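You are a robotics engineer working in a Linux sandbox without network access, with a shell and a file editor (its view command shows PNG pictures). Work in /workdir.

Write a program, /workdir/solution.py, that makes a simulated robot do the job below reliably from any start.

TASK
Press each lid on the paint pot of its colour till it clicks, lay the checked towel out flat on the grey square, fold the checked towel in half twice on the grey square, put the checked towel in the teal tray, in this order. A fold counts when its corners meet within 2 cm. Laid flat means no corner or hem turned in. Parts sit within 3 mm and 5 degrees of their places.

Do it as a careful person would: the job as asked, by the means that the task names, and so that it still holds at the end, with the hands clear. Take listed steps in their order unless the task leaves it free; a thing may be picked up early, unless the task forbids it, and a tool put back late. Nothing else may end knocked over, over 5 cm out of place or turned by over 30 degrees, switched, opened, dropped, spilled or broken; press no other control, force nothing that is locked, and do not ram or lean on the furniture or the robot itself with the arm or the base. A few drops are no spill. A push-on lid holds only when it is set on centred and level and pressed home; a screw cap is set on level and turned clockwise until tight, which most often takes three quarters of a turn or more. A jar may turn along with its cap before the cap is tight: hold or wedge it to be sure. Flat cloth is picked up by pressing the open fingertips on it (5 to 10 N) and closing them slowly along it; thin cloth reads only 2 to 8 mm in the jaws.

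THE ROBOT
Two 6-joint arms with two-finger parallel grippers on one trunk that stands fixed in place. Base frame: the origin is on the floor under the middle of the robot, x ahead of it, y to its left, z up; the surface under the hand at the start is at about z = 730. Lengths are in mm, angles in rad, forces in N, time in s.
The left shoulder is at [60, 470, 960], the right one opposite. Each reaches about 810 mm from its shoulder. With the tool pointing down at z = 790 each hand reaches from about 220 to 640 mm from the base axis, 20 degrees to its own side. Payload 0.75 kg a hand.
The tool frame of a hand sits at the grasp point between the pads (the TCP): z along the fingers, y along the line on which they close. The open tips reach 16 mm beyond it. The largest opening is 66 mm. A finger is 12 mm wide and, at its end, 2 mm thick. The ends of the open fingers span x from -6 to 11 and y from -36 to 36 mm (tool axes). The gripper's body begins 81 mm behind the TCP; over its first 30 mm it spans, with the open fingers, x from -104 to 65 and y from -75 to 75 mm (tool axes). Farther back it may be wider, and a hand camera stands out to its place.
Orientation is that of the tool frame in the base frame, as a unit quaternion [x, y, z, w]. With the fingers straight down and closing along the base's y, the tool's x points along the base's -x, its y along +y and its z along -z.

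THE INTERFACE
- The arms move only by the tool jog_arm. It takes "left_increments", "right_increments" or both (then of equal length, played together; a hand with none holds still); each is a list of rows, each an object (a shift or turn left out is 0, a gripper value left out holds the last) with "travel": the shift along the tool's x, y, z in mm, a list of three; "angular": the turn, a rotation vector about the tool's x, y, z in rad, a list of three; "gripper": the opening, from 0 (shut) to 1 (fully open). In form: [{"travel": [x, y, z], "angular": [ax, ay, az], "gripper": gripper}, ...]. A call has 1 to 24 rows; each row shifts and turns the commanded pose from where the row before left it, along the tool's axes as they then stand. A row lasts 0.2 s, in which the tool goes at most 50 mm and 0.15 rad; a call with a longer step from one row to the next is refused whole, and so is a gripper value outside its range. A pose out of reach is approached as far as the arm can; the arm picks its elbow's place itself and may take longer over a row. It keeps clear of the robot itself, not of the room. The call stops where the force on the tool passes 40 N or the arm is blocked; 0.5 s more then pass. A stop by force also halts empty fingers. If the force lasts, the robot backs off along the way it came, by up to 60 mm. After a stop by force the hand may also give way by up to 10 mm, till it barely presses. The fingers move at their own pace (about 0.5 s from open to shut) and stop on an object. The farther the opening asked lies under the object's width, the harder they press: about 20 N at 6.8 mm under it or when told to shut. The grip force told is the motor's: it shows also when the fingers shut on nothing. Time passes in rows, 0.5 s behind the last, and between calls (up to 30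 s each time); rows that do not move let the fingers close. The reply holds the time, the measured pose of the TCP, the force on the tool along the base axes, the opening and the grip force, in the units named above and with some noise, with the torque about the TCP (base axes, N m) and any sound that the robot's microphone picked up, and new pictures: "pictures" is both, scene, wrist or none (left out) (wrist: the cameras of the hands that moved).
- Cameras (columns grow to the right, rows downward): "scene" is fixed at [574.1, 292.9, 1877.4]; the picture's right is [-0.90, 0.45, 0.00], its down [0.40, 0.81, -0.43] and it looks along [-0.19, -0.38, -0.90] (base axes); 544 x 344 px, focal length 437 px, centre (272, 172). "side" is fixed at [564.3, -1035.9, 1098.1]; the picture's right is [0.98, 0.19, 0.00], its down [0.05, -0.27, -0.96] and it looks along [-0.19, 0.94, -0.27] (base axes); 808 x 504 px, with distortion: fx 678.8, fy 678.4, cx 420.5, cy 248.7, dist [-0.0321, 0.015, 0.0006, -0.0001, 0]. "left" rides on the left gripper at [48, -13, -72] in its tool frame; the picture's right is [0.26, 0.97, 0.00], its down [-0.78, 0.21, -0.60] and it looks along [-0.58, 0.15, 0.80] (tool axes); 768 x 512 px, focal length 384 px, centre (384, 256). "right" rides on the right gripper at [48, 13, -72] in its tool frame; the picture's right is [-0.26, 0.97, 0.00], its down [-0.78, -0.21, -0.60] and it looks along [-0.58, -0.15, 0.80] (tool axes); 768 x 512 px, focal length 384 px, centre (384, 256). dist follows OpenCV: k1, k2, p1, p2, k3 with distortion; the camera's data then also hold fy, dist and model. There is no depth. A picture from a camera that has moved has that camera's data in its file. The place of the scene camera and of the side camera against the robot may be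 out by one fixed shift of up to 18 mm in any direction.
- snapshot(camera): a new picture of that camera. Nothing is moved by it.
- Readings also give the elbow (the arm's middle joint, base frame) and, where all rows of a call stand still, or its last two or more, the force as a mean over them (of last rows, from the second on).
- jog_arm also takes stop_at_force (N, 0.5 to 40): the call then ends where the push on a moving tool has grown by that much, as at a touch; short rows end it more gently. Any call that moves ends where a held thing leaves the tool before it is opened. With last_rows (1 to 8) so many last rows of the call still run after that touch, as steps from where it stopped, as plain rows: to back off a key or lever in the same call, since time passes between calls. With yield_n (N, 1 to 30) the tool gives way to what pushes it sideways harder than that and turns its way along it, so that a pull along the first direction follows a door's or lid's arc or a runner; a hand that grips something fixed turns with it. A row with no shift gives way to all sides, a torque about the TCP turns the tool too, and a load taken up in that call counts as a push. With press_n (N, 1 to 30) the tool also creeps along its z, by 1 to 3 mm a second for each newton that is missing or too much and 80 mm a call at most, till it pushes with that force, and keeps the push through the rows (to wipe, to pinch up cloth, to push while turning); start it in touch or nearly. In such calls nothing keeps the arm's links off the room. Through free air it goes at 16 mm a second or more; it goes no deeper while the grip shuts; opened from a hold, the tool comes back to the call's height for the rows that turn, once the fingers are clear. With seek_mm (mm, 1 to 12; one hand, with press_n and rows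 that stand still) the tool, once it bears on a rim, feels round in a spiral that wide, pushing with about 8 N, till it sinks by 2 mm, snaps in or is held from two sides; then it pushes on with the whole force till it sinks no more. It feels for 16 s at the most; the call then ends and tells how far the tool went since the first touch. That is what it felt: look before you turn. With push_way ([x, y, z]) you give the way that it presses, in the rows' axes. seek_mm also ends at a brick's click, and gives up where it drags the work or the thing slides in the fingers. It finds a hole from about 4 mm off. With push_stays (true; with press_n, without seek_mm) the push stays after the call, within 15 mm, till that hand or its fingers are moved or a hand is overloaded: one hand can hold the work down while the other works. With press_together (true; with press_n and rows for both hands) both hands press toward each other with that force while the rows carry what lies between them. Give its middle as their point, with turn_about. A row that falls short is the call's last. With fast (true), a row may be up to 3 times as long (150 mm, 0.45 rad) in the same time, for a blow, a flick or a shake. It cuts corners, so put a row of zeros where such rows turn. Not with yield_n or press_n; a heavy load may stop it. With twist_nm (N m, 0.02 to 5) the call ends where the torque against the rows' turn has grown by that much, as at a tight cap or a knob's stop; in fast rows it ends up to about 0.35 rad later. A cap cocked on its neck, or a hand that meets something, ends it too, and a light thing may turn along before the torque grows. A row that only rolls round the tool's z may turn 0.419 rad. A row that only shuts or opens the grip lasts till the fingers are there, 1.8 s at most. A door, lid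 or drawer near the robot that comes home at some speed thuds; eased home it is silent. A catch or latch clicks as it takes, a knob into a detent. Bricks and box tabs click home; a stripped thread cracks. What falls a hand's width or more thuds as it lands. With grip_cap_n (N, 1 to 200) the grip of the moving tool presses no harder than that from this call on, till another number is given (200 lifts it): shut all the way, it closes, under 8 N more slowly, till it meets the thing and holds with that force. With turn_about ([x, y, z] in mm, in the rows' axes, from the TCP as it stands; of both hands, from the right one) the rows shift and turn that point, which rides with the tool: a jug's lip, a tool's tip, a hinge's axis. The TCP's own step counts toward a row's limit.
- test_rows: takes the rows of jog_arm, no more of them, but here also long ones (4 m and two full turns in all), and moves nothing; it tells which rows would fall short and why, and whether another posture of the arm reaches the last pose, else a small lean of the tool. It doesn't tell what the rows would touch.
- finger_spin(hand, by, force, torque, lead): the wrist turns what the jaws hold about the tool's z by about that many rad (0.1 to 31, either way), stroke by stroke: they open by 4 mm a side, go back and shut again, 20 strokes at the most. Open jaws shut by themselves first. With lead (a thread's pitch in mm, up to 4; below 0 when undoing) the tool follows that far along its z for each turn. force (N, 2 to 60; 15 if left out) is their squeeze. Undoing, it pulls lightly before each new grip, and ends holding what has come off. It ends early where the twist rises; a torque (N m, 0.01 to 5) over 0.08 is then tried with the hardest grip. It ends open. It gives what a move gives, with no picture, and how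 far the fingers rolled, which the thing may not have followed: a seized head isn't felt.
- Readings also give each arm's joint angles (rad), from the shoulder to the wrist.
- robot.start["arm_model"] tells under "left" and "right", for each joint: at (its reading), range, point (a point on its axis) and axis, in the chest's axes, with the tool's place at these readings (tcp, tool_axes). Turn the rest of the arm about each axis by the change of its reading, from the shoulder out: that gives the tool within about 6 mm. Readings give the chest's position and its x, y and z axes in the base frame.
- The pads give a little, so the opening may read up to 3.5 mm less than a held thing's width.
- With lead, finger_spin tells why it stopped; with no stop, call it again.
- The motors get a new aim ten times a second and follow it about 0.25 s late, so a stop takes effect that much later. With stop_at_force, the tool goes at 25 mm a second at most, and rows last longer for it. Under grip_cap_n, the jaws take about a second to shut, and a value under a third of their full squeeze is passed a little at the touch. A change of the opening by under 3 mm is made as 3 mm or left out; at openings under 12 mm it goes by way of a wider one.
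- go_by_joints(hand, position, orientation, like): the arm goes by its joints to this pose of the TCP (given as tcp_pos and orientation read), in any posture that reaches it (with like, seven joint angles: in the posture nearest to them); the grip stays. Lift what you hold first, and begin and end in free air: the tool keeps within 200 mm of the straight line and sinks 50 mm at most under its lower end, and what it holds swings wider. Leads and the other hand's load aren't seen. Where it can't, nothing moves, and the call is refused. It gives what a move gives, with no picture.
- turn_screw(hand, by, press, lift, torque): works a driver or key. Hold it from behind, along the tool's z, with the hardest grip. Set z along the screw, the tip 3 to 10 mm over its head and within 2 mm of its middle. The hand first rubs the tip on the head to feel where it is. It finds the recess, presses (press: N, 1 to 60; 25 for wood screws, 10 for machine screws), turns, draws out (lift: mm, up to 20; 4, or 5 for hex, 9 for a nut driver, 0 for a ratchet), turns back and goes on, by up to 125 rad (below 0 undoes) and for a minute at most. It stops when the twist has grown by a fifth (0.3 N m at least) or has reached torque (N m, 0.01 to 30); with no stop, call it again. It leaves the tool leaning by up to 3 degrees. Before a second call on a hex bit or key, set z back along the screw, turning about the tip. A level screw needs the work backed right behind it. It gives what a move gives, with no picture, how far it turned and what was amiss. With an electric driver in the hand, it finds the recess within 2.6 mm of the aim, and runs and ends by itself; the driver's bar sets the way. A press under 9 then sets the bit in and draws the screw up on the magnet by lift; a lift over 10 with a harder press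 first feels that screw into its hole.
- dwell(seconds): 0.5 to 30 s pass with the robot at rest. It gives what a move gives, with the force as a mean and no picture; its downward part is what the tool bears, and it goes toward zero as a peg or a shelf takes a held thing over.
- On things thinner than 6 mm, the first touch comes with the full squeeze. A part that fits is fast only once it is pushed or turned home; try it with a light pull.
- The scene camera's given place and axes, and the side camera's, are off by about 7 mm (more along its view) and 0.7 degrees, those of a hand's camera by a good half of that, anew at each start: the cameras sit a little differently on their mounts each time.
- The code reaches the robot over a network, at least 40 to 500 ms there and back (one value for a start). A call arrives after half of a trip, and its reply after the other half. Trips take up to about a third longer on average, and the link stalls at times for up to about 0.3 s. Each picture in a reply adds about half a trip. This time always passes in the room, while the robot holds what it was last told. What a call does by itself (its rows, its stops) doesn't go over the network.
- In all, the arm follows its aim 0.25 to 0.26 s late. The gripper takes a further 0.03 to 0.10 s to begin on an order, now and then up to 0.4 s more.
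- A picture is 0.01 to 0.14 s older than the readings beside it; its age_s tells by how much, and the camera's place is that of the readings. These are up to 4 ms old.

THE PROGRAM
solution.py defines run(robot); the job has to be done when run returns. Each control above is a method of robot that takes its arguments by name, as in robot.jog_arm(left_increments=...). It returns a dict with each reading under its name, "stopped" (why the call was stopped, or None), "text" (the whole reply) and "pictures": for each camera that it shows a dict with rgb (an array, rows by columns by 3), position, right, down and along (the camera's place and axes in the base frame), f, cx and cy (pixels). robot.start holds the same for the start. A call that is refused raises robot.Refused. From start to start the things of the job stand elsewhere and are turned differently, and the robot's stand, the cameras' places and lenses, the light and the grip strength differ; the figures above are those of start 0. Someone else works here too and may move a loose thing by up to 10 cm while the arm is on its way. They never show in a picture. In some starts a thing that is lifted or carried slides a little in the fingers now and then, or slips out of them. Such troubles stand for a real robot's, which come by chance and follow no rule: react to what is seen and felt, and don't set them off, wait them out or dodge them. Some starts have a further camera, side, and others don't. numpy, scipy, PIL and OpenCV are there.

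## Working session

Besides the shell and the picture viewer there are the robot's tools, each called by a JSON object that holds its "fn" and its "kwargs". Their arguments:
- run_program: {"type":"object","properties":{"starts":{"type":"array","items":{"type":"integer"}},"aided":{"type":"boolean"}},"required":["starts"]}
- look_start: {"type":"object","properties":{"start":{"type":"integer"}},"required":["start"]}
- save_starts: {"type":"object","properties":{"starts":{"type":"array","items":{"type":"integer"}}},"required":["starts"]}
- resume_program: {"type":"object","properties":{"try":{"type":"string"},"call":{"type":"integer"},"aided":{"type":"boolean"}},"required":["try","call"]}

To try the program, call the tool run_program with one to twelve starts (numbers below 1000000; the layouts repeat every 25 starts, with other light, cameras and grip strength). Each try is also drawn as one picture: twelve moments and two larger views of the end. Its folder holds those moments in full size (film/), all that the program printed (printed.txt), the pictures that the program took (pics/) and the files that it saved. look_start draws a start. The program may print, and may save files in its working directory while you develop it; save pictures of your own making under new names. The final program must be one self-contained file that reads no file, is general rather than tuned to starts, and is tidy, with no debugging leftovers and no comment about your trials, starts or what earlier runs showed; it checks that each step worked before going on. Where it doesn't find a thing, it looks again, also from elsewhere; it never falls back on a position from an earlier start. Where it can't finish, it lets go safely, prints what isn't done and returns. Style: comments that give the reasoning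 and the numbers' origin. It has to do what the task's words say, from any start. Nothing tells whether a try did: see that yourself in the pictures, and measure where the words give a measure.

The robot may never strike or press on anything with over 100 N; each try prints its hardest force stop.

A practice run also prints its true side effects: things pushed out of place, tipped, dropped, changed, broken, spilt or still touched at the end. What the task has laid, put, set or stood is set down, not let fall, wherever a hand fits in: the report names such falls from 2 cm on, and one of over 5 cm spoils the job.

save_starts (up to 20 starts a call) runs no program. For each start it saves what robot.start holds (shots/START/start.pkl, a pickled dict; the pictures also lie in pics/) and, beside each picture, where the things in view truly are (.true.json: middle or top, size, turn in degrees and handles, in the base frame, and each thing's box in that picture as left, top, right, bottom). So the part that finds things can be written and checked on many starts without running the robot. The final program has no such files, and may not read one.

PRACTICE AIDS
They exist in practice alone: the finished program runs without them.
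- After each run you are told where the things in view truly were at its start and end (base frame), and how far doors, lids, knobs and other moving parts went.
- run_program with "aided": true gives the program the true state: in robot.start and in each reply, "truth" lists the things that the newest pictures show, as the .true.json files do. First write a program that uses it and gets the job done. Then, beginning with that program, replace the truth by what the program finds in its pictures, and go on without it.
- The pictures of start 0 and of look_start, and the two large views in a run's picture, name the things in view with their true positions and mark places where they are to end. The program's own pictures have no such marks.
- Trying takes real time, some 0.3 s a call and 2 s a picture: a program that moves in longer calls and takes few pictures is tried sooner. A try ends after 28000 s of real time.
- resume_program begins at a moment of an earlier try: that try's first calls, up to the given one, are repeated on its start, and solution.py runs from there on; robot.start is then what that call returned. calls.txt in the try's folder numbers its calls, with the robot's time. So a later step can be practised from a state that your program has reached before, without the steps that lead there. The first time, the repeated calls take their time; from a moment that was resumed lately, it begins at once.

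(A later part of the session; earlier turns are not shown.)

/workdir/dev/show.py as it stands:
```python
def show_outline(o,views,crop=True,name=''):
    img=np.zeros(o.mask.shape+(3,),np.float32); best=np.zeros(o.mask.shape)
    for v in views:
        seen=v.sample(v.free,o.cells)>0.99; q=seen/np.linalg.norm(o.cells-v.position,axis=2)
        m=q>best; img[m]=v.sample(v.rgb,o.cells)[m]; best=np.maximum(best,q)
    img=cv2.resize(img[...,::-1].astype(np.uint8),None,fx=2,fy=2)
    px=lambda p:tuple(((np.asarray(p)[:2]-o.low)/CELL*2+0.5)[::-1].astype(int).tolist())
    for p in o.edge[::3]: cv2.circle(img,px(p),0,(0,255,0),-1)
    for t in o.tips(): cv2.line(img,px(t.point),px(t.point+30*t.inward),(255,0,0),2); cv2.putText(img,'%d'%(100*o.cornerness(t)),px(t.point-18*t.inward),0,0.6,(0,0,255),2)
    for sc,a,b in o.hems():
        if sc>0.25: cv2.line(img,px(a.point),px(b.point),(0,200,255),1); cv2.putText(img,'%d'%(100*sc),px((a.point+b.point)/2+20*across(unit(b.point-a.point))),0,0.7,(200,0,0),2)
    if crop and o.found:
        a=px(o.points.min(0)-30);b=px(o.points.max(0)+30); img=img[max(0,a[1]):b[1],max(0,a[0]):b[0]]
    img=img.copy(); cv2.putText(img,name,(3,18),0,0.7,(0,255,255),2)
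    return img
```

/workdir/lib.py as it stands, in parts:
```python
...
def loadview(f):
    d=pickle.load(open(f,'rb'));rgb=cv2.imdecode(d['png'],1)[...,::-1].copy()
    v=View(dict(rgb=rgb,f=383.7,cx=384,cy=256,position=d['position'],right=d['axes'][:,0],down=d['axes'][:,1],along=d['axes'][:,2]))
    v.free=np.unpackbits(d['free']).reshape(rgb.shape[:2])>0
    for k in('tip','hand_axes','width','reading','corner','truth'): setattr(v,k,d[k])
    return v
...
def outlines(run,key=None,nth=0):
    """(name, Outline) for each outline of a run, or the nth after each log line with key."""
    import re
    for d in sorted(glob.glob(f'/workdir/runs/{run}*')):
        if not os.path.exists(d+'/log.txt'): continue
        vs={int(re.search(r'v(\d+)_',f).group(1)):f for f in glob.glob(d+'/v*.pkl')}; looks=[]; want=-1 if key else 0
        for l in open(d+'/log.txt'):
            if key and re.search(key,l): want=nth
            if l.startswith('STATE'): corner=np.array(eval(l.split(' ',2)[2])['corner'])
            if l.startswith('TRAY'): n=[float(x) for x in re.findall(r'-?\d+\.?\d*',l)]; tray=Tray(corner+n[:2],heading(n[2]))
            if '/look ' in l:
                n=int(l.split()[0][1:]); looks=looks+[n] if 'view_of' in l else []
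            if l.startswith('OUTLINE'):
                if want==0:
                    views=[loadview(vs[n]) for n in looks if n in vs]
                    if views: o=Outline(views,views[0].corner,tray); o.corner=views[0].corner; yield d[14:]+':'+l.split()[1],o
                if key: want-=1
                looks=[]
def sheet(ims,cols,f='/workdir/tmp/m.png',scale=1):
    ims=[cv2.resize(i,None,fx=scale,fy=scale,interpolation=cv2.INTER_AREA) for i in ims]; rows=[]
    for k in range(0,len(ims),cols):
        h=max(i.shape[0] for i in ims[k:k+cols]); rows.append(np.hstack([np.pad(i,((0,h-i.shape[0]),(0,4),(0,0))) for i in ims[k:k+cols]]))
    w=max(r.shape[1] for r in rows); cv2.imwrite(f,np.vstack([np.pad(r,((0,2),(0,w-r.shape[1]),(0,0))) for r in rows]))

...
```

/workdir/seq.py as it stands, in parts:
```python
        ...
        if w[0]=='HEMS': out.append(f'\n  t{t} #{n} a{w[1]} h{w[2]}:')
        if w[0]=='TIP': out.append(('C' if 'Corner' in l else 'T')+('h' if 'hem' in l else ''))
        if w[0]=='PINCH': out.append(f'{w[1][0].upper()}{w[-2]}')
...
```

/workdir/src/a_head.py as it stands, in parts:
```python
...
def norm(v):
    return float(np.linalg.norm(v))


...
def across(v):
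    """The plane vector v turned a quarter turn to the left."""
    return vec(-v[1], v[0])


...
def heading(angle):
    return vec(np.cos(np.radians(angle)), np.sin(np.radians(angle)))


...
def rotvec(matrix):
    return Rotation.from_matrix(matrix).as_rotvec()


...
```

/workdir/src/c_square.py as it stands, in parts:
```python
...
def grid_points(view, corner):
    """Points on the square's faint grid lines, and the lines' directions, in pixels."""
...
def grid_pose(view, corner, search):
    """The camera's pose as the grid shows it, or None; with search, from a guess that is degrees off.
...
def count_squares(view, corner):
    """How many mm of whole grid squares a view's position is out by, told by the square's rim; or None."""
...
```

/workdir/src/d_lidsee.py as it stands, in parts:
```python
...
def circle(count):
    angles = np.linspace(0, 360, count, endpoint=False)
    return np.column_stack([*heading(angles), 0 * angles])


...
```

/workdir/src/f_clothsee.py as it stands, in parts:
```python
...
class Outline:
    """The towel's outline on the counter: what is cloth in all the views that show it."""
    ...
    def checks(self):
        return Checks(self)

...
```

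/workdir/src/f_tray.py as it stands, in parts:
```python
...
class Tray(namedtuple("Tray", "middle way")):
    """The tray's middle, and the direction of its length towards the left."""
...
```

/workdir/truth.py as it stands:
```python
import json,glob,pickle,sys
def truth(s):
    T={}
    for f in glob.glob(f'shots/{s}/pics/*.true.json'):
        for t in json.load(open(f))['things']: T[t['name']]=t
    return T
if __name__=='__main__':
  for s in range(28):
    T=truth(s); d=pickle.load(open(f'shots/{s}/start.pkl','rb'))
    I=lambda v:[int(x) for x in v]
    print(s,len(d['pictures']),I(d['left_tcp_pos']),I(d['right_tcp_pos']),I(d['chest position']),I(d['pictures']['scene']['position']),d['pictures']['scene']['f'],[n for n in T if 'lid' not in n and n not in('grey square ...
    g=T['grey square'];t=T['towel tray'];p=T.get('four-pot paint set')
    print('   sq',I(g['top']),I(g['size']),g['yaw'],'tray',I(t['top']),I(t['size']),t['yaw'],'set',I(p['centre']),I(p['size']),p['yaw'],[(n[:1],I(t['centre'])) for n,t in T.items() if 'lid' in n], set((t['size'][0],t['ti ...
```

View /workdir/tmp/m.png

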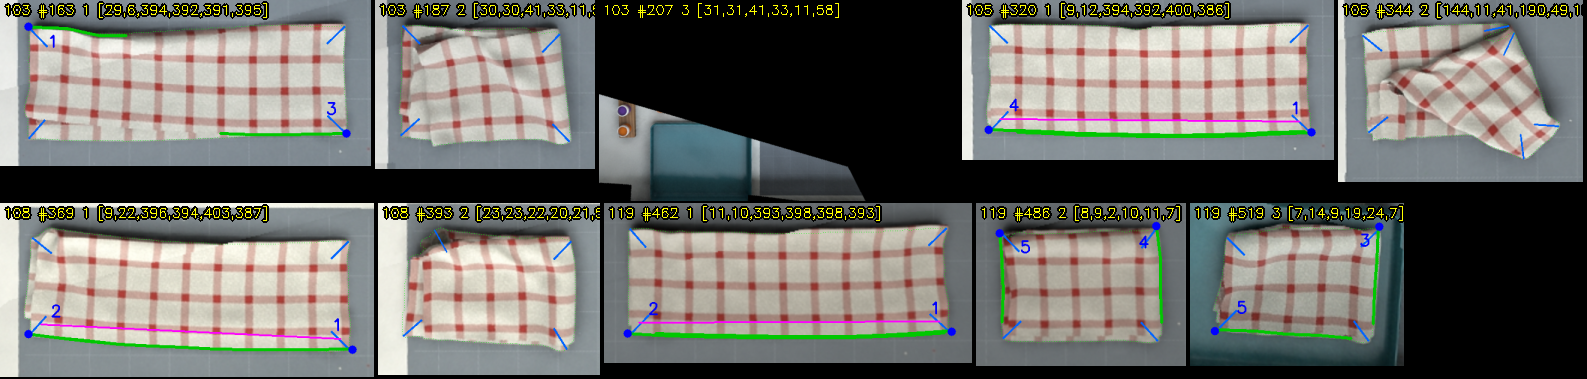

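```bash
cd /workdir; for s in 103 108 105; do echo == $s; grep -A42 -m1 "HALFWAY" runs/075_start$s/log.txt | grep -v "travel\|look\|OUTLINE" | grep -B60 -m1 step1| cut -c1-170; grep -B8 -m1 HALFWAY runs/075_start$s/log.txt | grep "TOWEL\|SHAPE\|STATE"| cut -c1-170; done
```

```text
== 103
HALFWAY [np.float64(2.7613374194132336), np.float64(4.8534890421296435)]
#139 <genexpr>/pinch/touch l t=248/735 [374.8 411.9 744.2] roll -0.2 lean 0 F [1 0 2] w 50.0 0.2 
#140 <genexpr>/pinch/touch l t=249/736 [373.7 411.8 733.3] roll -0.5 lean 0 F [-2  0  1] w 50.0 0.0 
#141 pinch/touch/press l t=251/740 [376.3 410.8 730.2] roll 0.1 lean 0 F [-6  3 19] w 50.4 1.5 
#142 <genexpr>/pinch/press l t=254/752 [378.4 410.4 730.1] roll 0.6 lean 1 F [-4  1 11] w 2.3 16.4 
#143 <genexpr>/pinch/caught l t=255/756 [376.7 410.1 744.2] roll -0.2 lean 0 F [-2  0 -3] w 2.3 16.1 
PINCH left [153.4 391.4] twist 0 2.3 16.1
#145 <genexpr>/pinch/touch r t=260/774 [388.6  85.9 744.5] roll 0.2 lean 27 F [-2 -4  2] w 50.0 0.1 
#146 <genexpr>/pinch/touch r t=261/777 [389.4  87.6 737.1] roll -0.3 lean 28 F [1 1 2] w 50.0 0.1 
#147 pinch/touch/press r t=263/782 [389.3  89.3 735.2] roll -0.3 lean 28 F [-4 -8 10] w 50.0 0.5 
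#148 <genexpr>/pinch/press r t=266/795 [390.4  93.9 735.7] roll -1.0 lean 29 F [-1  0 11] w 2.2 17.5 
#149 <genexpr>/pinch/caught r t=267/799 [389.3  88.5 742.4] roll 0.2 lean 26 F [-4 -6  2] w 2.2 17.0 
PINCH right [166.   69.8] twist 0 2.2 17.0
#150 fold_lengthwise/lift/shift l t=269/806 [376.4 409.3 865.9] roll -0.4 lean 0 F [ 1  0 -3] w 2.3 16.0 
#150 fold_lengthwise/lift/shift r t=269/806 [389.2  89.1 865.9] roll 0.6 lean 26 F [ 0  0 -2] w 2.2 16.9 
#151 TOWEL hanging [[152, 32, 2], [160, 29, 42], [155, 420, 17], [140, 420, 17]] 0.12 882.0 edges [ 40.9 391.8  15.  388.5]
#152 fold_lengthwise/carry/shift r t=272/820 [531.4  75.1 860.4] roll -26.0 lean 43 F [-4 -5  1] w 2.2 16.3 
#152 fold_lengthwise/carry/shift l t=272/820 [532.7 396.1 857.5] roll -0.7 lean 1 F [-5  0  0] w 2.3 16.2 
#153 fold_lengthwise/carry/shift r t=275/832 [402.5  75.2 812.3] roll -10.2 lean 19 F [-4 -7  0] w 2.2 16.9 
#153 fold_lengthwise/carry/shift l t=275/832 [399.6 397.9 813.1] roll 0.2 lean 0 F [ 4 -1 -2] w 2.3 16.2 
#154 fold_lengthwise/carry/shift r t=277/845 [280.7  76.8 743.7] roll -0.4 lean 12 F [1 3 0] w 2.2 17.4 
#154 fold_lengthwise/carry/shift l t=277/845 [282.5 395.6 738.9] roll 0.4 lean 0 F [2 0 2] w 2.2 16.4 
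#155 run/fold_lengthwise/grip l t=278/848 [281.2 395.7 738.7] roll 0.6 lean 1 F [1 0 1] w 14.2 0.0 
#155 run/fold_lengthwise/grip r t=278/848 [279.5  77.2 743.7] roll -0.5 lean 12 F [-1 -1  0] w 14.2 0.0 
#156 run/fold_lengthwise l t=279/852 [259.6 395.7 740.3] roll 0.8 lean 1 F [ 2 -1 -3] w 14.2 0.1 
#156 run/fold_lengthwise r t=279/852 [258.4  75.  741.6] roll -0.3 lean 12 F [ 3  6 -2] w 14.2 0.1 
#157 run/fold_lengthwise/withdraw r t=281/855 [258.2  76.7 811.1] roll -0.4 lean 12 F [ 1  0 -3] w 14.2 0.1 
#157 run/fold_lengthwise/withdraw l t=281/855 [258.7 394.7 811. ] roll 0.7 lean 1 F [-1  0 -3] w 14.2 0.1 
#158 TOWEL step1 [[183, 14, 3], [154, 13, 5], [174, 405, 14], [173, 408, 8]] 0.52 747.0 edges [ 29.1 392.6   6.8 394.2]
SHAPE [275. 395.] off [  1.  -10.4   2.6  -3.7] dent 6.4 wave 3.9 area 0.99 [14.8 22. ] [296. 436.]
== 108
HALFWAY [np.float64(0.1001007274673361), np.float64(2.173439882056351)]
#345 <genexpr>/pinch/touch l t=635/2211 [429.1 335.6 739.9] roll -0.4 lean 0 F [-1  0  1] w 49.6 0.1 
#346 <genexpr>/pinch/touch l t=636/2214 [433.9 332.9 734.7] roll 0.5 lean 1 F [-2  1  1] w 49.6 0.0 
#347 pinch/touch/press l t=638/2220 [436.  332.6 732.3] roll 0.9 lean 1 F [-5  3 15] w 50.3 1.3 
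#348 <genexpr>/pinch/press l t=641/2234 [438.6 330.5 732.4] roll 1.1 lean 1 F [-3  0  9] w 2.4 17.0 
#349 <genexpr>/pinch/caught l t=642/2238 [432.9 332.6 742. ] roll -0.6 lean 1 F [ 0  0 -4] w 2.4 17.0 
PINCH left [157.2 375.2] twist 0 2.4 17.0
#351 <genexpr>/pinch/touch r t=647/2257 [446.2  15.  746.5] roll -0.5 lean 27 F [1 1 2] w 50.0 0.1 
#352 <genexpr>/pinch/touch r t=648/2260 [444.3  14.2 734.6] roll -0.1 lean 27 F [-3 -4  3] w 50.0 0.0 
#353 pinch/touch/press r t=650/2265 [444.8  16.4 734.5] roll -0.2 lean 28 F [-4 -6 10] w 50.0 0.0 
#354 <genexpr>/pinch/press r t=654/2280 [445.3  18.9 734.8] roll -0.8 lean 28 F [-5 -4 10] w 2.7 17.5 
#355 <genexpr>/pinch/caught r t=654/2284 [443.2  14.4 739.1] roll 0.4 lean 26 F [-1  0 -3] w 2.7 16.5 
PINCH right [167.5  56.9] twist 0 2.7 16.5
#356 fold_lengthwise/lift/shift l t=656/2291 [434.5 333.5 865.6] roll -0.7 lean 1 F [ 0  0 -3] w 2.4 16.9 
#356 fold_lengthwise/lift/shift r t=656/2291 [442.4  15.4 871.4] roll 0.4 lean 26 F [ 0  0 -3] w 2.7 16.8 
#357 TOWEL hanging [[165, 412, 17], [149, 406, 19], [122, 15, 49], [206, 19, 34]] 0.19 883.0 edges [ 17.2 393.1  85.4 395.5]
#358 fold_lengthwise/carry/shift r t=660/2305 [585.   12.3 857.7] roll -27.7 lean 39 F [-7 -6  0] w 2.7 16.7 
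#358 fold_lengthwise/carry/shift l t=660/2305 [583.9 331.6 859.8] roll -0.5 lean 0 F [-7  1 -1] w 2.4 17.2 
#359 fold_lengthwise/carry/shift r t=662/2317 [456.5  13.6 812.4] roll -8.9 lean 14 F [-6 -8  1] w 2.7 16.6 
#359 fold_lengthwise/carry/shift l t=662/2317 [454.7 331.8 810.2] roll -0.1 lean 0 F [ 4 -2 -2] w 2.4 17.1 
#360 fold_lengthwise/carry/shift r t=665/2330 [334.   15.9 745.7] roll -0.6 lean 4 F [2 4 0] w 2.7 16.2 
#360 fold_lengthwise/carry/shift l t=665/2330 [333.  335.  740.4] roll 0.7 lean 1 F [ 3 -1 -2] w 2.4 17.1 
#361 run/fold_lengthwise/grip l t=666/2334 [332.2 334.3 740.2] roll 0.6 lean 1 F [ 2 -1 -2] w 14.3 0.0 
#361 run/fold_lengthwise/grip r t=666/2334 [333.5  15.9 745.1] roll -0.8 lean 4 F [2 3 0] w 13.6 0.1 
#362 run/fold_lengthwise l t=667/2338 [311.6 335.7 743.1] roll 0.5 lean 1 F [ 3 -2 -3] w 14.3 0.0 
#362 run/fold_lengthwise r t=667/2338 [312.1  13.1 741.7] roll -0.7 lean 3 F [ 4  6 -2] w 13.6 0.1 
#363 run/fold_lengthwise/withdraw r t=668/2341 [312.6  13.8 810.1] roll -1.1 lean 3 F [ 0 -1 -2] w 13.6 0.1 
#363 run/fold_lengthwise/withdraw l t=668/2341 [310.9 333.2 812.3] roll 0.9 lean 1 F [ 0  0 -3] w 14.3 0.0 
#364 TOWEL step1 [[174, 411, 7], [173, 402, 7], [137, 9, 1], [159, 15, 3]] 0.51 748.0 edges [  9.1 394.7  22.9 396.3]
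SHAPE [275. 395.] off [-10.3   2.    2.3  -1. ] dent 6.1 wave 6.1 area 1.00 [16.1 19. ] [301.9 422.5]
== 105
HALFWAY [np.float64(0.0), np.float64(-2.482301731009653)]
#296 <genexpr>/pinch/touch l t=623/1893 [418.6 293.1 744.1] roll -0.1 lean 0 F [ 1 -1  3] w 49.8 0.1 
#297 <genexpr>/pinch/touch l t=624/1895 [418.5 292.9 733.1] roll 0.0 lean 0 F [ 1 -1  2] w 49.8 0.0 
#298 pinch/touch/press l t=626/1899 [419.1 292.6 730. ] roll 0.3 lean 0 F [-4  3 16] w 50.5 1.4 
#299 <genexpr>/pinch/press l t=630/1910 [419.5 292.3 730.1] roll 0.4 lean 1 F [-1  0 10] w 2.2 15.9 
#300 <genexpr>/pinch/caught l t=631/1915 [419.  293.  744.2] roll -0.1 lean 0 F [ 0  1 -3] w 2.2 16.0 
PINCH left [197.6 383. ] twist 0 2.2 16.0
#302 <genexpr>/pinch/touch r t=636/1941 [412.3 -33.5 744.3] roll 0.1 lean 3 F [1 1 1] w 50.0 0.2 
#303 <genexpr>/pinch/touch r t=638/1948 [412.  -34.2 733.4] roll 0.1 lean 3 F [0 0 1] w 50.0 0.0 
#304 pinch/touch/press r t=639/1957 [413.1 -33.  729.9] roll -0.3 lean 3 F [-2 -3 11] w 50.1 0.5 
#305 <genexpr>/pinch/press r t=642/1971 [412.9 -31.9 729.7] roll -0.3 lean 4 F [-2 -2 11] w 2.2 16.8 
#306 <genexpr>/pinch/caught r t=644/1976 [412.2 -33.9 737.8] roll 0.4 lean 2 F [ 0 -1 -3] w 2.2 16.2 
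PINCH right [190.8  56.1] twist 0 2.2 16.2
#307 fold_lengthwise/lift/shift l t=646/1986 [419.1 292.2 866.5] roll -0.4 lean 0 F [-1  0 -2] w 2.2 16.5 
#307 fold_lengthwise/lift/shift r t=646/1986 [411.2 -34.9 872.3] roll 0.1 lean 3 F [-1 -1 -2] w 2.2 16.7 
#308 TOWEL hanging [[201, 417, 17], [198, 408, 21], [202, 21, 28], [213, 27, 27]] 0.12 892.0 edges [ 10.3 387.1  12.6 390.3]
#309 fold_lengthwise/carry/shift r t=649/2002 [530.8 -32.8 857.8] roll -13.8 lean 19 F [-6 -5  0] w 2.2 16.5 
#309 fold_lengthwise/carry/shift l t=649/2002 [530.3 295.1 858.7] roll -0.2 lean 0 F [-7  2  0] w 2.2 15.9 
#310 fold_lengthwise/carry/shift r t=652/2021 [401.8 -32.9 813.9] roll -1.0 lean 1 F [ 4  5 -2] w 2.2 16.6 
#310 fold_lengthwise/carry/shift l t=652/2021 [401.9 295.4 812.9] roll 0.2 lean 0 F [ 5 -1 -2] w 2.2 15.9 
#311 fold_lengthwise/carry/shift r t=655/2036 [277.6 -34.3 738.9] roll -0.3 lean 0 F [ 4  5 -2] w 2.2 16.4 
#311 fold_lengthwise/carry/shift l t=655/2036 [279.7 293.7 740.4] roll 0.7 lean 1 F [2 0 3] w 2.2 16.0 
#312 run/fold_lengthwise/grip l t=656/2041 [278.6 294.1 739.9] roll 0.6 lean 1 F [2 0 2] w 14.3 0.0 
#312 run/fold_lengthwise/grip r t=656/2041 [276.4 -34.4 738.7] roll -0.2 lean 0 F [ 2  5 -4] w 14.1 0.0 
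#313 run/fold_lengthwise l t=658/2046 [256.2 294.6 742.3] roll 0.7 lean 1 F [ 4 -2 -3] w 14.3 0.1 
#313 run/fold_lengthwise r t=658/2046 [254.8 -34.4 740.7] roll -0.2 lean 0 F [ 2  6 -2] w 14.1 0.2 
#314 run/fold_lengthwise/withdraw r t=659/2050 [254.3 -34.4 810.6] roll -0.2 lean 1 F [ 0 -1 -2] w 14.1 0.0 
#314 run/fold_lengthwise/withdraw l t=659/2050 [254.7 294.1 811.4] roll 1.0 lean 1 F [ 0  0 -3] w 14.3 0.1 
#315 TOWEL step1 [[178, 420, 7], [174, 412, 5], [168, 20, 1], [175, 26, 9]] 0.51 745.0 edges [  9.2 392.1  12.2 394. ]
SHAPE [275. 395.] off [-1.4 -8.4  5.1 -6.5] dent 6.4 wave 10.1 area 0.99 [54.5 17.6] [333.2 419.5]
```

```bash
cd /workdir; for s in 119 103; do echo == $s; grep -A45 -m1 "TOWEL step2" runs/075_start$s/log.txt | grep -v "look\|OUTLINE" | grep -B60 -A3 -m1 "TOWEL step3"| cut -c1-190; grep -m1 STATE runs/075_start$s/log.txt | cut -c1-60; done
```

```text
== 119
#482 TOWEL step2 [[181, 62, 4], [175, 68, 6], [170, 60, 1], [179, 63, 3]] 0.27 755.0 edges [ 8.7 10.7  9.7  2.4]
PAIRS step2 [8, 9, 2, 10, 11, 7]
#483 outline/view_of/travel l t=842/2599 [ 285.8  147.6 1099.6] roll -0.4 lean 1 F [-3  3 -2] w 65.7 0.1 
#485 outline/view_of/travel l t=844/2604 [ 171.8   92.5 1098.7] roll 0.0 lean 0 F [ 1 -5  3] w 65.7 0.0 
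SHAPE [137.5 197.5] off [ 2.3 -4.   2.1  1.4] dent 4.9 wave 2.3 area 1.02 [46.8 59.5] [189.5 262. ]
#487 slide/touch/travel l t=850/2612 [344.3 177.1 782.8] roll -0.7 lean 1 F [2 0 0] w 65.7 0.0 
#488 put_away/slide/touch l t=852/2615 [340.5 179.5 746. ] roll 0.0 lean 0 F [ 1 -2  2] w 65.7 0.1 
#489 put_away/slide/touch l t=853/2617 [342.6 180.1 736.6] roll -0.1 lean 0 F [-3  3  2] w 65.7 0.2 
#490 slide/touch/press l t=854/2625 [344.7 177.8 733.8] roll 0.3 lean 0 F [-5  4 10] w 65.7 0.1 
#491 put_away/slide/press l t=856/2636 [335.  116.5 734.3] roll 1.3 lean 1 F [-3  5  8] w 65.7 0.1 
#492 put_away/slide/withdraw l t=858/2641 [330.2 115.4 798.9] roll 0.4 lean 0 F [-1  1 -3] w 65.7 0.0 
#493 put_away/park/travel l t=862/2646 [289.7 536.9 998.3] roll -1.6 lean 2 F [-2  0 -2] w 65.7 0.0 
TRAY [ 357. -104.] 86.0
#494 pinch_edge/touch/travel r t=866/2651 [367.6  34.3 762.3] roll 5.3 lean 24 F [-2 -4  0] w 58.1 0.0 
#495 <genexpr>/pinch_edge/touch r t=867/2652 [377.6  39.7 747.8] roll 7.2 lean 25 F [-1  0  2] w 58.1 0.1 
#496 <genexpr>/pinch_edge/touch r t=868/2654 [375.6  39.7 739.2] roll 7.2 lean 25 F [1 0 1] w 58.1 0.0 
#497 pinch_edge/touch/press r t=869/2658 [375.6  39.9 737.6] roll 7.0 lean 26 F [ -6 -10  15] w 58.9 3.0 
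#498 <genexpr>/pinch_edge/press r t=872/2670 [378.3  69.5 736.6] roll 7.5 lean 26 F [-2 -5  8] w 14.1 7.0 
#499 <genexpr>/pinch_edge/caught r t=873/2676 [377.2  69.  750.2] roll 6.6 lean 24 F [ 0 -1 -2] w 8.4 13.7 
PINCH right [154.1  50.1] twist -91 8.4 13.7
#500 TOWEL pinched3 [[171, 37, 29], [166, 51, 51], [159, 47, 14], [168, 43, 17]] 0.23 781.0 edges [26.6 37.9 10.3 13.7]
#501 put_away/carry/shift r t=874/2682 [377.6  66.3 786.1] roll 10.9 lean 13 F [-3 -6 -1] w 8.0 14.7 
#502 put_away/carry/shift r t=876/2687 [411.7  39.  856.4] roll 11.7 lean 14 F [-1  0 -2] w 8.0 14.4 
#503 put_away/carry/shift r t=878/2695 [547.7   2.  857. ] roll 22.2 lean 30 F [-6 -6  0] w 8.0 13.9 
#504 put_away/carry/shift r t=881/2704 [596.7 -88.9 799.3] roll 13.9 lean 21 F [-9 -6  0] w 8.0 14.1 
#505 put_away/carry/shift r t=883/2715 [ 616.8 -131.9  757.5] roll 8.7 lean 31 F [ 6  5 -2] w 8.0 14.4 
#506 put_away/let_go/grip r t=884/2719 [ 617.2 -134.1  757.6] roll 8.5 lean 31 F [ 3  2 -2] w 44.1 0.0 
#507 put_away/let_go/withdraw r t=885/2723 [ 617.8 -133.6  825.3] roll 8.4 lean 30 F [ 0  0 -2] w 44.1 0.0 
#508 TOWEL released [[409, -188, 9], [405, -186, 22], [393, -182, 5], [403, -187, 5]] 0.25 766.0 edges [13.7 21.2 11.2  7.3]
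#509 unhook/touch/travel r t=888/2728 [ 616.5 -126.6  782.8] roll -6.5 lean 33 F [-6 -6  1] w 0.0 15.0 
#510 put_away/unhook/touch r t=890/2729 [ 619.4 -123.6  753.2] roll -6.0 lean 33 F [-7 -6  2] w 0.0 15.6 
#511 put_away/unhook/touch r t=891/2731 [ 618.1 -123.9  743.2] roll -6.0 lean 32 F [-7 -7  4] w 0.0 15.6 
#512 unhook/touch/press r t=892/2737 [ 619.1 -123.3  742.7] roll -6.0 lean 33 F [-8 -7 10] w 0.0 15.5 
#513 put_away/unhook/press r t=894/2745 [ 618.8 -140.4  744.7] roll -4.9 lean 34 F [8 8 9] w 57.0 1.6 
#514 put_away/unhook/withdraw r t=896/2749 [ 615.8 -145.8  806.2] roll -5.9 lean 33 F [ 0  0 -2] w 56.2 0.1 
#515 TOWEL step3 [[413, -182, 5], [406, -180, 8], [390, -190, 5], [404, -186, 5]] 0.25 764.0 edges [ 7.9 19.1 14.6  9.8]
PAIRS step3 [7, 14, 9, 19, 24, 7]
#516 outline/view_of/travel r t=898/2752 [ 439.  -146.  1076.6] roll 8.7 lean 15 F [-1  0 -2] w 66.1 0.0 
#518 outline/view_of/travel r t=900/2756 [ 349.8  -57.4 1069.2] roll 10.2 lean 14 F [-4 -5 -3] w 66.1 0.1 
STATE 20 {'corner': [223.04, 18.93], 'scene': [218.0, 6.0], 
== 103
#183 TOWEL step2 [[188, 18, 3], [158, 16, 5], [189, 29, 3], [196, 58, 11]] 0.28 763.0 edges [30.1 33.7 30.9 41.6]
PAIRS step2 [30, 30, 41, 33, 11, 56]
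#184 outline/view_of/travel l t=321/972 [ 290.4  149.4 1098.8] roll -0.5 lean 1 F [ 1  0 -2] w 65.5 0.0 
#186 outline/view_of/travel l t=324/976 [ 180.8   70.5 1097.7] roll 0.3 lean 0 F [ 1 -5  3] w 65.5 0.1 
SHAPE [137.5 197.5] off [-1.6 11.5 17.5 -5.8] dent 10.9 wave 6.4 area 1.07 [52.7 16. ] [202.5 230.4]
#188 slide/touch/travel l t=329/986 [348.7 138.5 780.4] roll -0.7 lean 1 F [ 0 -1  2] w 65.5 0.0 
#189 put_away/slide/touch l t=331/990 [350.9 139.8 747.5] roll 0.2 lean 0 F [ 1 -1  2] w 65.5 0.1 
#190 put_away/slide/touch l t=332/994 [349.9 137.9 738.1] roll -0.1 lean 0 F [-1  0  2] w 65.5 0.1 
#191 slide/touch/press l t=333/1001 [350.7 136.6 733.2] roll 0.3 lean 1 F [-4  3 11] w 65.5 0.1 
#192 put_away/slide/press l t=334/1009 [345.6 104.6 733.6] roll 0.6 lean 1 F [-2  5  6] w 65.5 0.0 
#193 put_away/slide/withdraw l t=336/1014 [345.1 102.  801.5] roll 0.5 lean 1 F [-1  0 -2] w 65.5 0.1 
#194 put_away/park/travel l t=340/1020 [291.2 534.4 997.8] roll -1.4 lean 2 F [-3 -1 -2] w 65.5 0.0 
TRAY [ 390. -176.] 90.0
#195 pinch_edge/touch/travel r t=343/1025 [389.4  16.9 762.3] roll 5.3 lean 24 F [-2 -5  0] w 58.1 0.0 
#196 <genexpr>/pinch_edge/touch r t=344/1027 [392.9  24.2 747.7] roll 7.1 lean 25 F [-2 -4  1] w 58.1 0.1 
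#197 <genexpr>/pinch_edge/touch r t=346/1029 [393.5  25.9 740.1] roll 7.6 lean 26 F [0 0 2] w 58.1 0.0 
#198 pinch_edge/touch/press r t=347/1035 [393.5  26.  737.4] roll 7.6 lean 26 F [ -9 -10  17] w 59.2 3.3 
#199 <genexpr>/pinch_edge/press r t=348/1038 [393.6  25.2 737.2] roll 7.1 lean 26 F [-2 -2  4] w 54.5 1.1 STOP  the force on the tool passed its limit at 4
#200 <genexpr>/pinch_edge/caught r t=350/1046 [394.5  25.5 750.3] roll 7.0 lean 25 F [ 1  2 -3] w 12.2 0.0 
PINCH right [171.3   6.8] twist -91 12.2 0.0
#201 TOWEL pinched3 [[184, -14, 3], [153, -16, 5], [184, -3, 3], [194, 25, 12]] 0.27 760.0 edges [31.1 33.7 31.1 41.3]
#202 put_away/carry/shift r t=351/1048 [392.9  24.6 787.6] roll 5.0 lean 6 F [-5 -5  0] w 0.0 12.5 
#203 run/let_go/grip r t=352/1049 [393.   25.5 787.4] roll 5.2 lean 6 F [1 3 1] w 49.7 0.0 
#204 run/let_go/withdraw r t=353/1051 [394.2  25.3 858.5] roll 5.1 lean 6 F [ 2  4 -2] w 49.7 0.0 
#205 TOWEL step3 [[184, -14, 3], [153, -16, 5], [184, -3, 3], [194, 25, 12]] 0.27 760.0 edges [31.1 33.7 31.1 41.3]
PAIRS step3 [31, 31, 41, 33, 11, 58]
#206 outline/view_of/travel r t=356/1055 [ 462.6 -204.8 1072.7] roll 8.2 lean 15 F [ 2 -1 -2] w 65.7 0.0 
#208 find/park/travel r t=358/1059 [ 296.1 -311.7  980.6] roll -0.2 lean 1 F [3 2 1] w 65.7 0.0 
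STATE 20 {'corner': [223.27, 18.7], 'scene': [246.0, 0.0], '
```

```bash
cd /workdir; for s in 103 108 105 119; do echo == $s; grep "TOWEL\|HALFWAY\|PINCH" runs/075_start$s/log.txt | grep -B3 -A5 "HALFWAY" | cut -c1-150; done; cat shots/0/pics/000_left.json; cat dev/tools.py | head -60 | cut -c1-200
```

```text
== 103
#111 TOWEL laid [[85, 0, 30], [313, 7, 1], [309, 397, 2], [80, 373, 1]] 0.81 760.0 edges [229.9 390.  230.3 374.2]
#117 TOWEL step0 [[27, -11, 5], [295, 10, 1], [285, 398, 1], [12, 374, 1]] 0.98 740.0 edges [268.9 388.1 274.1 385.3]
#131 TOWEL step0 [[25, 23, 5], [290, 39, 1], [283, 433, 1], [10, 410, 1]] 0.98 739.0 edges [265.5 394.1 274.  387.3]
HALFWAY [np.float64(2.7613374194132336), np.float64(4.8534890421296435)]
PINCH left [153.4 391.4] twist 0 2.3 16.1
PINCH right [166.   69.8] twist 0 2.2 17.0
#151 TOWEL hanging [[152, 32, 2], [160, 29, 42], [155, 420, 17], [140, 420, 17]] 0.12 882.0 edges [ 40.9 391.8  15.  388.5]
#158 TOWEL step1 [[183, 14, 3], [154, 13, 5], [174, 405, 14], [173, 408, 8]] 0.52 747.0 edges [ 29.1 392.6   6.8 394.2]
PINCH left [106.3 368.3] twist 90 2.3 33.1
== 108
#301 TOWEL step0 [[242, 425, 1], [5, 407, 1], [-3, 13, 6], [271, 34, 6]] 0.95 747.0 edges [237.7 394.1 274.8 392.1]
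#321 TOWEL step0 [[252, 430, 1], [-8, 421, 1], [-4, 27, 7], [271, 35, 2]] 0.99 741.0 edges [260.2 394.1 275.2 395.5]
#336 TOWEL step0 [[282, 421, 1], [21, 407, 1], [28, 20, 6], [300, 26, 2]] 0.98 740.0 edges [261.4 387.1 272.1 395.4]
HALFWAY [np.float64(0.1001007274673361), np.float64(2.173439882056351)]
PINCH left [157.2 375.2] twist 0 2.4 17.0
PINCH right [167.5  56.9] twist 0 2.7 16.5
#357 TOWEL hanging [[165, 412, 17], [149, 406, 19], [122, 15, 49], [206, 19, 34]] 0.19 883.0 edges [ 17.2 393.1  85.4 395.5]
#364 TOWEL step1 [[174, 411, 7], [173, 402, 7], [137, 9, 1], [159, 15, 3]] 0.51 748.0 edges [  9.1 394.7  22.9 396.3]
PINCH left [109.7 370.2] twist 90 3.4 32.9
== 105
#261 TOWEL laid [[269, 413, 1], [42, 394, 1], [42, 15, 6], [272, 24, 1]] 0.8 762.0 edges [227.8 379.  230.2 389. ]
#267 TOWEL step0 [[330, 412, 1], [62, 405, 1], [53, 21, 5], [324, 22, 5]] 0.98 741.0 edges [268.1 384.1 271.  390.1]
#287 TOWEL step0 [[329, 415, 1], [55, 412, 1], [54, 21, 5], [325, 25, 5]] 0.99 741.0 edges [274. 391. 271. 390.]
HALFWAY [np.float64(0.0), np.float64(-2.482301731009653)]
PINCH left [197.6 383. ] twist 0 2.2 16.0
PINCH right [190.8  56.1] twist 0 2.2 16.2
#308 TOWEL hanging [[201, 417, 17], [198, 408, 21], [202, 21, 28], [213, 27, 27]] 0.12 892.0 edges [ 10.3 387.1  12.6 390.3]
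#315 TOWEL step1 [[178, 420, 7], [174, 412, 5], [168, 20, 1], [175, 26, 9]] 0.51 745.0 edges [  9.2 392.1  12.2 394. ]
PINCH left [113.6 377.9] twist 90 2.9 14.8
== 119
#375 TOWEL step0 [[305, 446, 3], [34, 434, 1], [46, 39, 3], [286, 55, 1]] 0.93 762.0 edges [271.3 395.2 240.5 391.5]
#395 TOWEL step0 [[293, 452, 2], [23, 446, 1], [49, 60, 2], [298, 62, 1]] 0.94 755.0 edges [270.1 386.9 249.  390. ]
#417 TOWEL step0 [[308, 470, 2], [37, 455, 1], [51, 62, 2], [324, 79, 1]] 0.99 738.0 edges [271.4 393.3 273.5 391.3]
HALFWAY [np.float64(-0.9742393733732453), np.float64(-1.0570901209008137)]
HALFWAY [np.float64(-2.547763097551462), np.float64(-2.9191444922564873)]
PINCH left [144.5 401.3] twist 0 2.3 15.9
PINCH right [154.9  79.9] twist -8 2.3 15.1
#450 TOWEL hanging [[152, 438, 18], [143, 435, 17], [110, 43, 22], [144, 48, 17]] 0.16 883.0 edges [  9.5 393.4  34.7 390.1]
#457 TOWEL step1 [[172, 454, 4], [161, 454, 1], [164, 56, 1], [173, 61, 4]] 0.5 749.0 edges [ 11.4 398.   10.7 393. ]
PINCH left [110.7 411.8] twist 90 4.2 29.7
{"position": [241.4, -29.2, 1042.8], "right": [-0.2558, 0.9666, 0.0151], "down": [0.7789, 0.1969, 0.5955], "along": [0.5726, 0.1641, -0.8032], "f": 383.7, "cx": 384.0, "cy": 256.0, "age_s": 0.04}def touch(T,arm,xy,yaw,width,force,stays=True):
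    rig=T.rig; p=T.spot(*xy); axes=rig.level(arm,p,yaw)[1]
    rig.travel(arm,p+45*UP,axes,height=TABLE+90,width=width)
    for h,step in((15,12),(4,8)):
        if rig.move({arm:(p+h*UP,axes)},step=step,stop_at_force=16)['stopped']: break
    rig.press(arm,[{}]*4,force,push_stays=stays); return axes
def stroke(T,arm,way,length,force,step=8,**o):
    n=int(round(length/step)); T.rig.press(arm,[{'travel':(arm.pose()[1].T@at(step*vec(*way),0)).tolist()}]*n+[{}],force,**o)
def up(T,*arms,h=70): T.rig.move({a:(a.tip+h*UP,a.pose()[1]) for a in arms},step=20)
def corners(rig,note):
    C=truth_towel(rig,note); return C-at(rig.corner,730)
def pull_apart(T,pl,pr,force=4,inside=70,length=40):
    rig=T.rig; L,R=T.left,T.right; way=unit(pl-pr)
    touch(T,R,pr+inside*way,bearing(way),30,force+2); touch(T,L,pl-inside*way,bearing(-way),30,force,False)
    stroke(T,L,way,length,force,push_stays=True); stroke(T,R,-way,length,force); up(T,L,R)
def touch2(T,spots,width=30):
    rig=T.rig; P={}
    for arm,(xy,yaw) in spots.items():
        p=T.spot(*xy); axes=rig.level(arm,p,yaw)[1]; P[arm]=p,axes
        rig.travel(arm,p+45*UP,axes,height=TABLE+90,width=width)
    for h,step in((15,12),(4,8)):
        if rig.move({a:(p+h*UP,ax) for a,(p,ax) in P.items()},step=step,stop_at_force=16)['stopped']: break
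    rig.jog({a:[{}]*4 for a in P},press_n=5)
def stroke2(T,shifts,force=5,n=6):
    T.rig.jog({a:[{'travel':(a.pose()[1].T@at(vec(*s)/n,0)).tolist()}]*n+[{}] for a,s in shifts.items()},press_n=force)
def variant(n):
    import os
    for k in range(99):
        try: os.close(os.open('/workdir/tmp/var/%d'%k,os.O_CREAT|os.O_EXCL)); say('VARIANT',k); return k
        except FileExistsError: pass
        except OSError as e: k=int(np.random.default_rng().integers(n)); say('VARIANT random',k,e); return k
def gpinch(T,arm,xy,yaw,way,ask=2.0,force=8,opening=50):
    rig=T.rig; axes=touch(T,arm,xy,yaw,opening,force,False)
    rig.press(arm,[{'gripper':ask/66},{},{}],force,grip_cap_n=16)
    rig.move({arm:(arm.tip+16*UP,axes)},step=10)
    say('PINCH',arm.name,xy,arm.tip[:2]-rig.corner,arm.width,arm.squeeze); T.twist[arm]=wrap(tilt_and_yaw(axes)[1]-way)
def pairs(rig,note):
    C=corners(rig,note); say('PAIRS',note,[int(norm(C[a]-C[b])) for a,b in((0,1),(3,2),(0,3),(1,2),(0,2),(1,3))]); return C
def hands(T,P,step=15,**o):
    T.rig.move({a:[a.reaching(T.spot(*p),T.twist[a]) for p in ps] for a,ps in P.items()},step=step,**o)
def closeups(T,pts):
    for p in pts:
        axes=tool(0,0); T.view_of(T.left,T.spot(*p),230,0)
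def lpinch(T,arm,xy,axes,ask=0.0,force=8,opening=50):
    rig=T.rig; p=T.spot(*xy); rig.travel(arm,p+45*UP,axes,height=TABLE+90,width=opening)
    for h,step in((17,12),(6,8)):
        if rig.move({arm:(p+h*UP,axes)},step=step,stop_at_force=16)['stopped']: break
    rig.press(arm,[{}]*4,force); rig.press(arm,[{'gripper':ask/66},{},{}],force,grip_cap_n=16)
    rig.move({arm:(arm.tip+14*UP,axes)},step=10); T.twist[arm]=0
    say('PINCH',arm.name,xy,arm.tip[:2]-rig.corner,arm.width,arm.squeeze)
def go(T,arm,path,**o):
    for _ in range(3):
        r=T.rig.move({arm:path},**o)
        if not r['stopped']: break
        path=path[min(range(len(path)),key=lambda k:norm(path[k][0]-arm.tip)):]
def epinch(T,arm,edge,inward,yaw,depth=42,opening=52,force=10,shift=1.0):
    rig=T.rig; xy=vec(*edge)+(depth-opening/2)*inward; axes=touch(T,arm,xy,yaw,opening,force,False)
    step=(arm.pose()[1].T@at(shift*inward*opening/8,0)).tolist()
    rig.press(arm,[{'gripper':0,'travel':step}]+[{'travel':step}]*3+[{},{}],force,grip_cap_n=16)
    rig.move({arm:(arm.tip+16*UP,axes)},step=10,width=0)
```

```bash
cd /workdir; cat > tmp/chir.py <<'E'
import sys; sys.path.insert(0,'/workdir')
exec(open('/workdir/lib.py').read())
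import re
say=lambda *a:None
for d in sorted(glob.glob('runs/075*')):
    vs={int(re.search(r'v(\d+)_',f).group(1)):f for f in glob.glob(d+'/v*.pkl')}; looks=[]; takes=[]; out=None
    for l in open(d+'/log.txt'):
        if l.startswith('STATE'): corner=np.array(eval(l.split(' ',2)[2])['corner'])
        if l.startswith('TRAY'): n=[float(x) for x in re.findall(r'-?\d+\.?\d*',l)]; tray=Tray(corner+n[:2],heading(n[2]))
        if '/look ' in l: last=int(l.split()[0][1:])
        if l.startswith('TIP'):
            p=np.array([float(x) for x in re.findall(r'-?\d+\.?\d*',l)][:2])+corner; takes.append((last,p,'Corner' in l))
        if l.startswith('PINCH'): takes[-1:]=[(*takes[-1][:3],l.split()[1],l.split()[-2])] if takes else []
        if l.startswith('TAUT'): taut=l.split()[1]
        if l.startswith('EARS'):
            s=''
            for arm in('left','right'):
                n,p,c,_,w=[t for t in takes if len(t)>3 and t[3]==arm][-1]
                ch='?'
                if c:
                    o=Outline([loadview(vs[n])],corner,tray); k=min(o.checks.corners,key=lambda k:norm(k.point-p)); ch='R' if across(k.along)@k.side>0 else 'L'
                s+=f' {arm[0]}:{ch} w{w}'
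            out=f'{d[-3:]} taut {taut}{s}'
        if out and l.startswith('EAR '): out+=' '+l[4:].strip().replace('True','1').replace('False','0').replace("'Corner'",'C').replace("'Tip'",'T')
        if out and l.startswith('HEMS'): print(out,'->',l.split()[1]); out=None
E
python3 tmp/chir.py
```

```text
100 taut 409 l:? w2.5 r:? w2.8 1 [(325, T, 0)] [] -> 0.37
100 taut 437 l:R w2.5 r:? w2.2 1 [(312, C, 0)] [] -> 0.4
100 taut 335 l:R w2.5 r:? w4.5 1 [(327, T, 0)] [(135, 1)] 0 [] [(99, 1)] -> 0.38
100 taut 434 l:L w2.8 r:? w14.0 1 [(349, C, 0), (350, T, 0)] [(190, 1)] 0 [(336, C, 0), (338, T, 0)] [] -> 0.82
102 taut 382 l:? w2.5 r:? w3.2 1 [(311, T, 0)] [] -> 0.37
102 taut 432 l:R w2.8 r:? w2.5 1 [(329, C, 0)] [] -> 0.5
102 taut 315 l:R w2.5 r:? w4.5 1 [(373, C, 0)] [] -> 0.46
102 taut 445 l:L w2.2 r:L w2.5 1 [(355, C, 1)] [(186, 0)] -> 0.82
103 taut 447 l:? w2.3 r:L w2.7 1 [(328, C, 1)] [] -> 0.99
103 taut 438 l:L w2.7 r:? w2.9 1 [(323, C, 1)] [] -> 0.89
105 taut 435 l:? w3.2 r:? w2.9 1 [(333, C, 0)] [(184, 0)] -> 0.66
105 taut 436 l:L w2.9 r:? w2.8 1 [(316, C, 1)] [(223, 0)] -> 0.77
107 taut 431 l:? w2.6 r:? w2.6 1 [(321, C, 1)] [] -> 0.84
108 taut 393 l:? w2.4 r:L w2.4 1 [(299, C, 1)] [] -> 0.37
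108 taut 420 l:R w2.7 r:? w3.4 1 [(304, C, 0)] [] -> 0.85
112 taut 380 l:? w2.5 r:? w3.1 1 [(420, C, 0)] [] -> 0.35
112 taut 447 l:R w2.5 r:R w2.5 1 [(323, C, 0)] [] -> 0.49
112 taut 411 l:? w2.5 r:L w2.8 1 [(426, C, 0)] [] -> 0.43
112 taut 425 l:R w2.8 r:R w2.5 1 [(328, C, 0)] [] -> 0.36
117 taut 452 l:R w2.7 r:? w2.4 1 [(354, C, 0)] [] -> 0.46
117 taut 376 l:L w4.5 r:? w5.4 1 [] [] -> 0.47
119 taut 445 l:R w3.0 r:R w2.7 1 [(329, C, 0)] [(225, 1)] 0 [(328, C, 0)] [] -> 0.67
119 taut 443 l:R w2.7 r:R w2.3 1 [] [] -> 0.57
123 taut 442 l:? w2.7 r:R w2.5 1 [(332, C, 0)] [(193, 0)] -> 0.44
123 taut 453 l:L w2.5 r:L w2.9 1 [(321, C, 1)] [(219, 1)] -> 0.91
123 taut 440 l:R w2.5 r:R w2.1 1 [(324, C, 0)] [] -> 0.4
124 taut 397 l:? w3.4 r:L w2.1 1 [(366, C, 1)] [] -> 0.92
124 taut 443 l:R w2.6 r:R w2.9 1 [(330, C, 0)] [] -> 0.53
```

```bash
cd /workdir; cat runs/075_start114/log.txt | cut -c1-200 | head -20; cat > tmp/c114.py <<'E'
import sys; sys.path.insert(0,'/workdir')
exec(open('/workdir/lib.py').read())
ims=[]
for f in sorted(glob.glob('runs/075_start114/v*.pkl')):
    v=loadview(f); pts,al=grid_points(v,v.corner); r=grid_pose(v,v.corner,True)
    print(f,v.corner,len(pts),None if r is None else (r[0]-v.position,np.degrees(rotvec(r[1]@v.axes.T))))
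    im=v.rgb[...,::-1].copy()
    for p in pts: cv2.circle(im,tuple(p.astype(int).tolist()),1,(0,255,0),-1)
    ims.append(im)
    if r is not None:
        v.position,v.axes=r; print('  count',count_squares(v,v.corner))
fs=sorted(glob.glob('runs/075_start114/pics/*scene*.png')); print(fs)
ims=ims[:5]+[cv2.imread(f) for f in fs[:1]]
sheet(ims,3,scale=0.75)
E
python3 tmp/c114.py
```

```text
#1 run/calibrate l t=4/3 [371.5 132.7 978.5] roll -0.3 lean 0 F [ 4 -5  2] w 65.9 0.0 
#2 run/calibrate/look l t=4/5 [372.  133.6 978.5] roll -0.4 lean 0 F [ 3 -4  1] w 65.9 0.1 
#3 run/calibrate l t=8/10 [478.8  71.6 795.5] roll -1.2 lean 15 F [-4  3  1] w 65.9 0.1 
#4 run/calibrate/look l t=9/11 [480.   70.8 795.4] roll -1.2 lean 16 F [-3  4  0] w 65.9 0.1 
#5 run/calibrate l t=14/19 [561.5 230.7 809.2] roll -0.2 lean 1 F [-6  3  0] w 65.9 0.0 
#6 run/calibrate/look l t=15/21 [561.9 231.  809.2] roll -0.2 lean 0 F [-5  3  0] w 65.9 0.2 
#7 run/calibrate l t=21/29 [374.  182.4 802.6] roll -0.5 lean 1 F [ 4 -3 -1] w 65.9 0.1 
#8 run/calibrate/look l t=22/31 [373.7 182.4 802.7] roll -0.5 lean 1 F [ 4 -2 -2] w 65.9 0.0 
#9 run/calibrate l t=25/35 [411.6 329.4 989.9] roll 0.3 lean 20 F [-4  2 -2] w 65.9 0.2 
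#10 run/calibrate/look l t=26/37 [411.9 329.6 990.4] roll 0.2 lean 20 F [-4  1 -2] w 65.9 0.2 
#11 run/calibrate l t=30/41 [372.9 133.3 976.8] roll 0.0 lean 1 F [-5  4 -2] w 65.9 0.1 
#12 run/calibrate/look l t=31/43 [373.2 132.8 976.9] roll 0.2 lean 1 F [-3  5 -1] w 65.9 0.1 
#13 run/calibrate l t=34/47 [477.6  72.4 797.8] roll -1.2 lean 16 F [-4  4  1] w 65.9 0.0 
#14 run/calibrate/look l t=35/49 [478.3  71.7 797.6] roll -1.3 lean 16 F [-3  3  2] w 65.9 0.1 
#15 run/calibrate l t=41/57 [560.8 230.6 810.5] roll -0.0 lean 1 F [-7  3  1] w 65.9 0.1 
#16 run/calibrate/look l t=42/59 [561.2 230.7 810. ] roll -0.1 lean 1 F [-7  3  0] w 65.9 0.1 
UNFINISHED the left hand's camera does not make out the square's grid
#17 TOWEL step3 [[43, -35, 1], [4, -93, 4], [195, -249, 5], [78, -131, 19]] 0.2 815.0 edges [ 70.  246.6 166.8 103.8]
PAIRS step3 [69, 166, 103, 246, 262, 84]
runs/075_start114/v002_left.pkl [262. -68.] 1525 (array([-19.4,   9.4,  -1.7]), array([ 1.3, -1.9,  2.1]))
  count None
runs/075_start114/v004_left.pkl [262. -68.] 2872 (array([-14.7,   8.9,  -1.2]), array([ 0.8, -1. ,  1.2]))
  count None
runs/075_start114/v006_left.pkl [262. -68.] 1818 (array([-23.4,   9.7,  -1.2]), array([ 1.8, -1.2,  1.7]))
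  count None
runs/075_start114/v008_left.pkl [262. -68.] 2027 (array([-12.1,  16.2,  -4. ]), array([ 1.3, -1.3,  0.9]))
  count None
runs/075_start114/v010_left.pkl [262. -68.] 1938 (array([-13.6,  11.9,  -5.5]), array([ 3.3, -1.5,  1.9]))
  count None
runs/075_start114/v012_left.pkl [262. -68.] 2975 (array([-19.2,   9.3,  -1.7]), array([ 1.3, -2. ,  2.1]))
  count None
runs/075_start114/v014_left.pkl [262. -68.] 2972 (array([-15. ,   8.7,  -1.2]), array([ 0.8, -1. ,  1.2]))
  count None
runs/075_start114/v016_left.pkl [262. -68.] 1780 (array([-23.6,   9.6,  -1.4]), array([ 1.9, -1.2,  1.7]))
  count None
['runs/075_start114/pics/000_scene.png', 'runs/075_start114/pics/023_scene.png']
```

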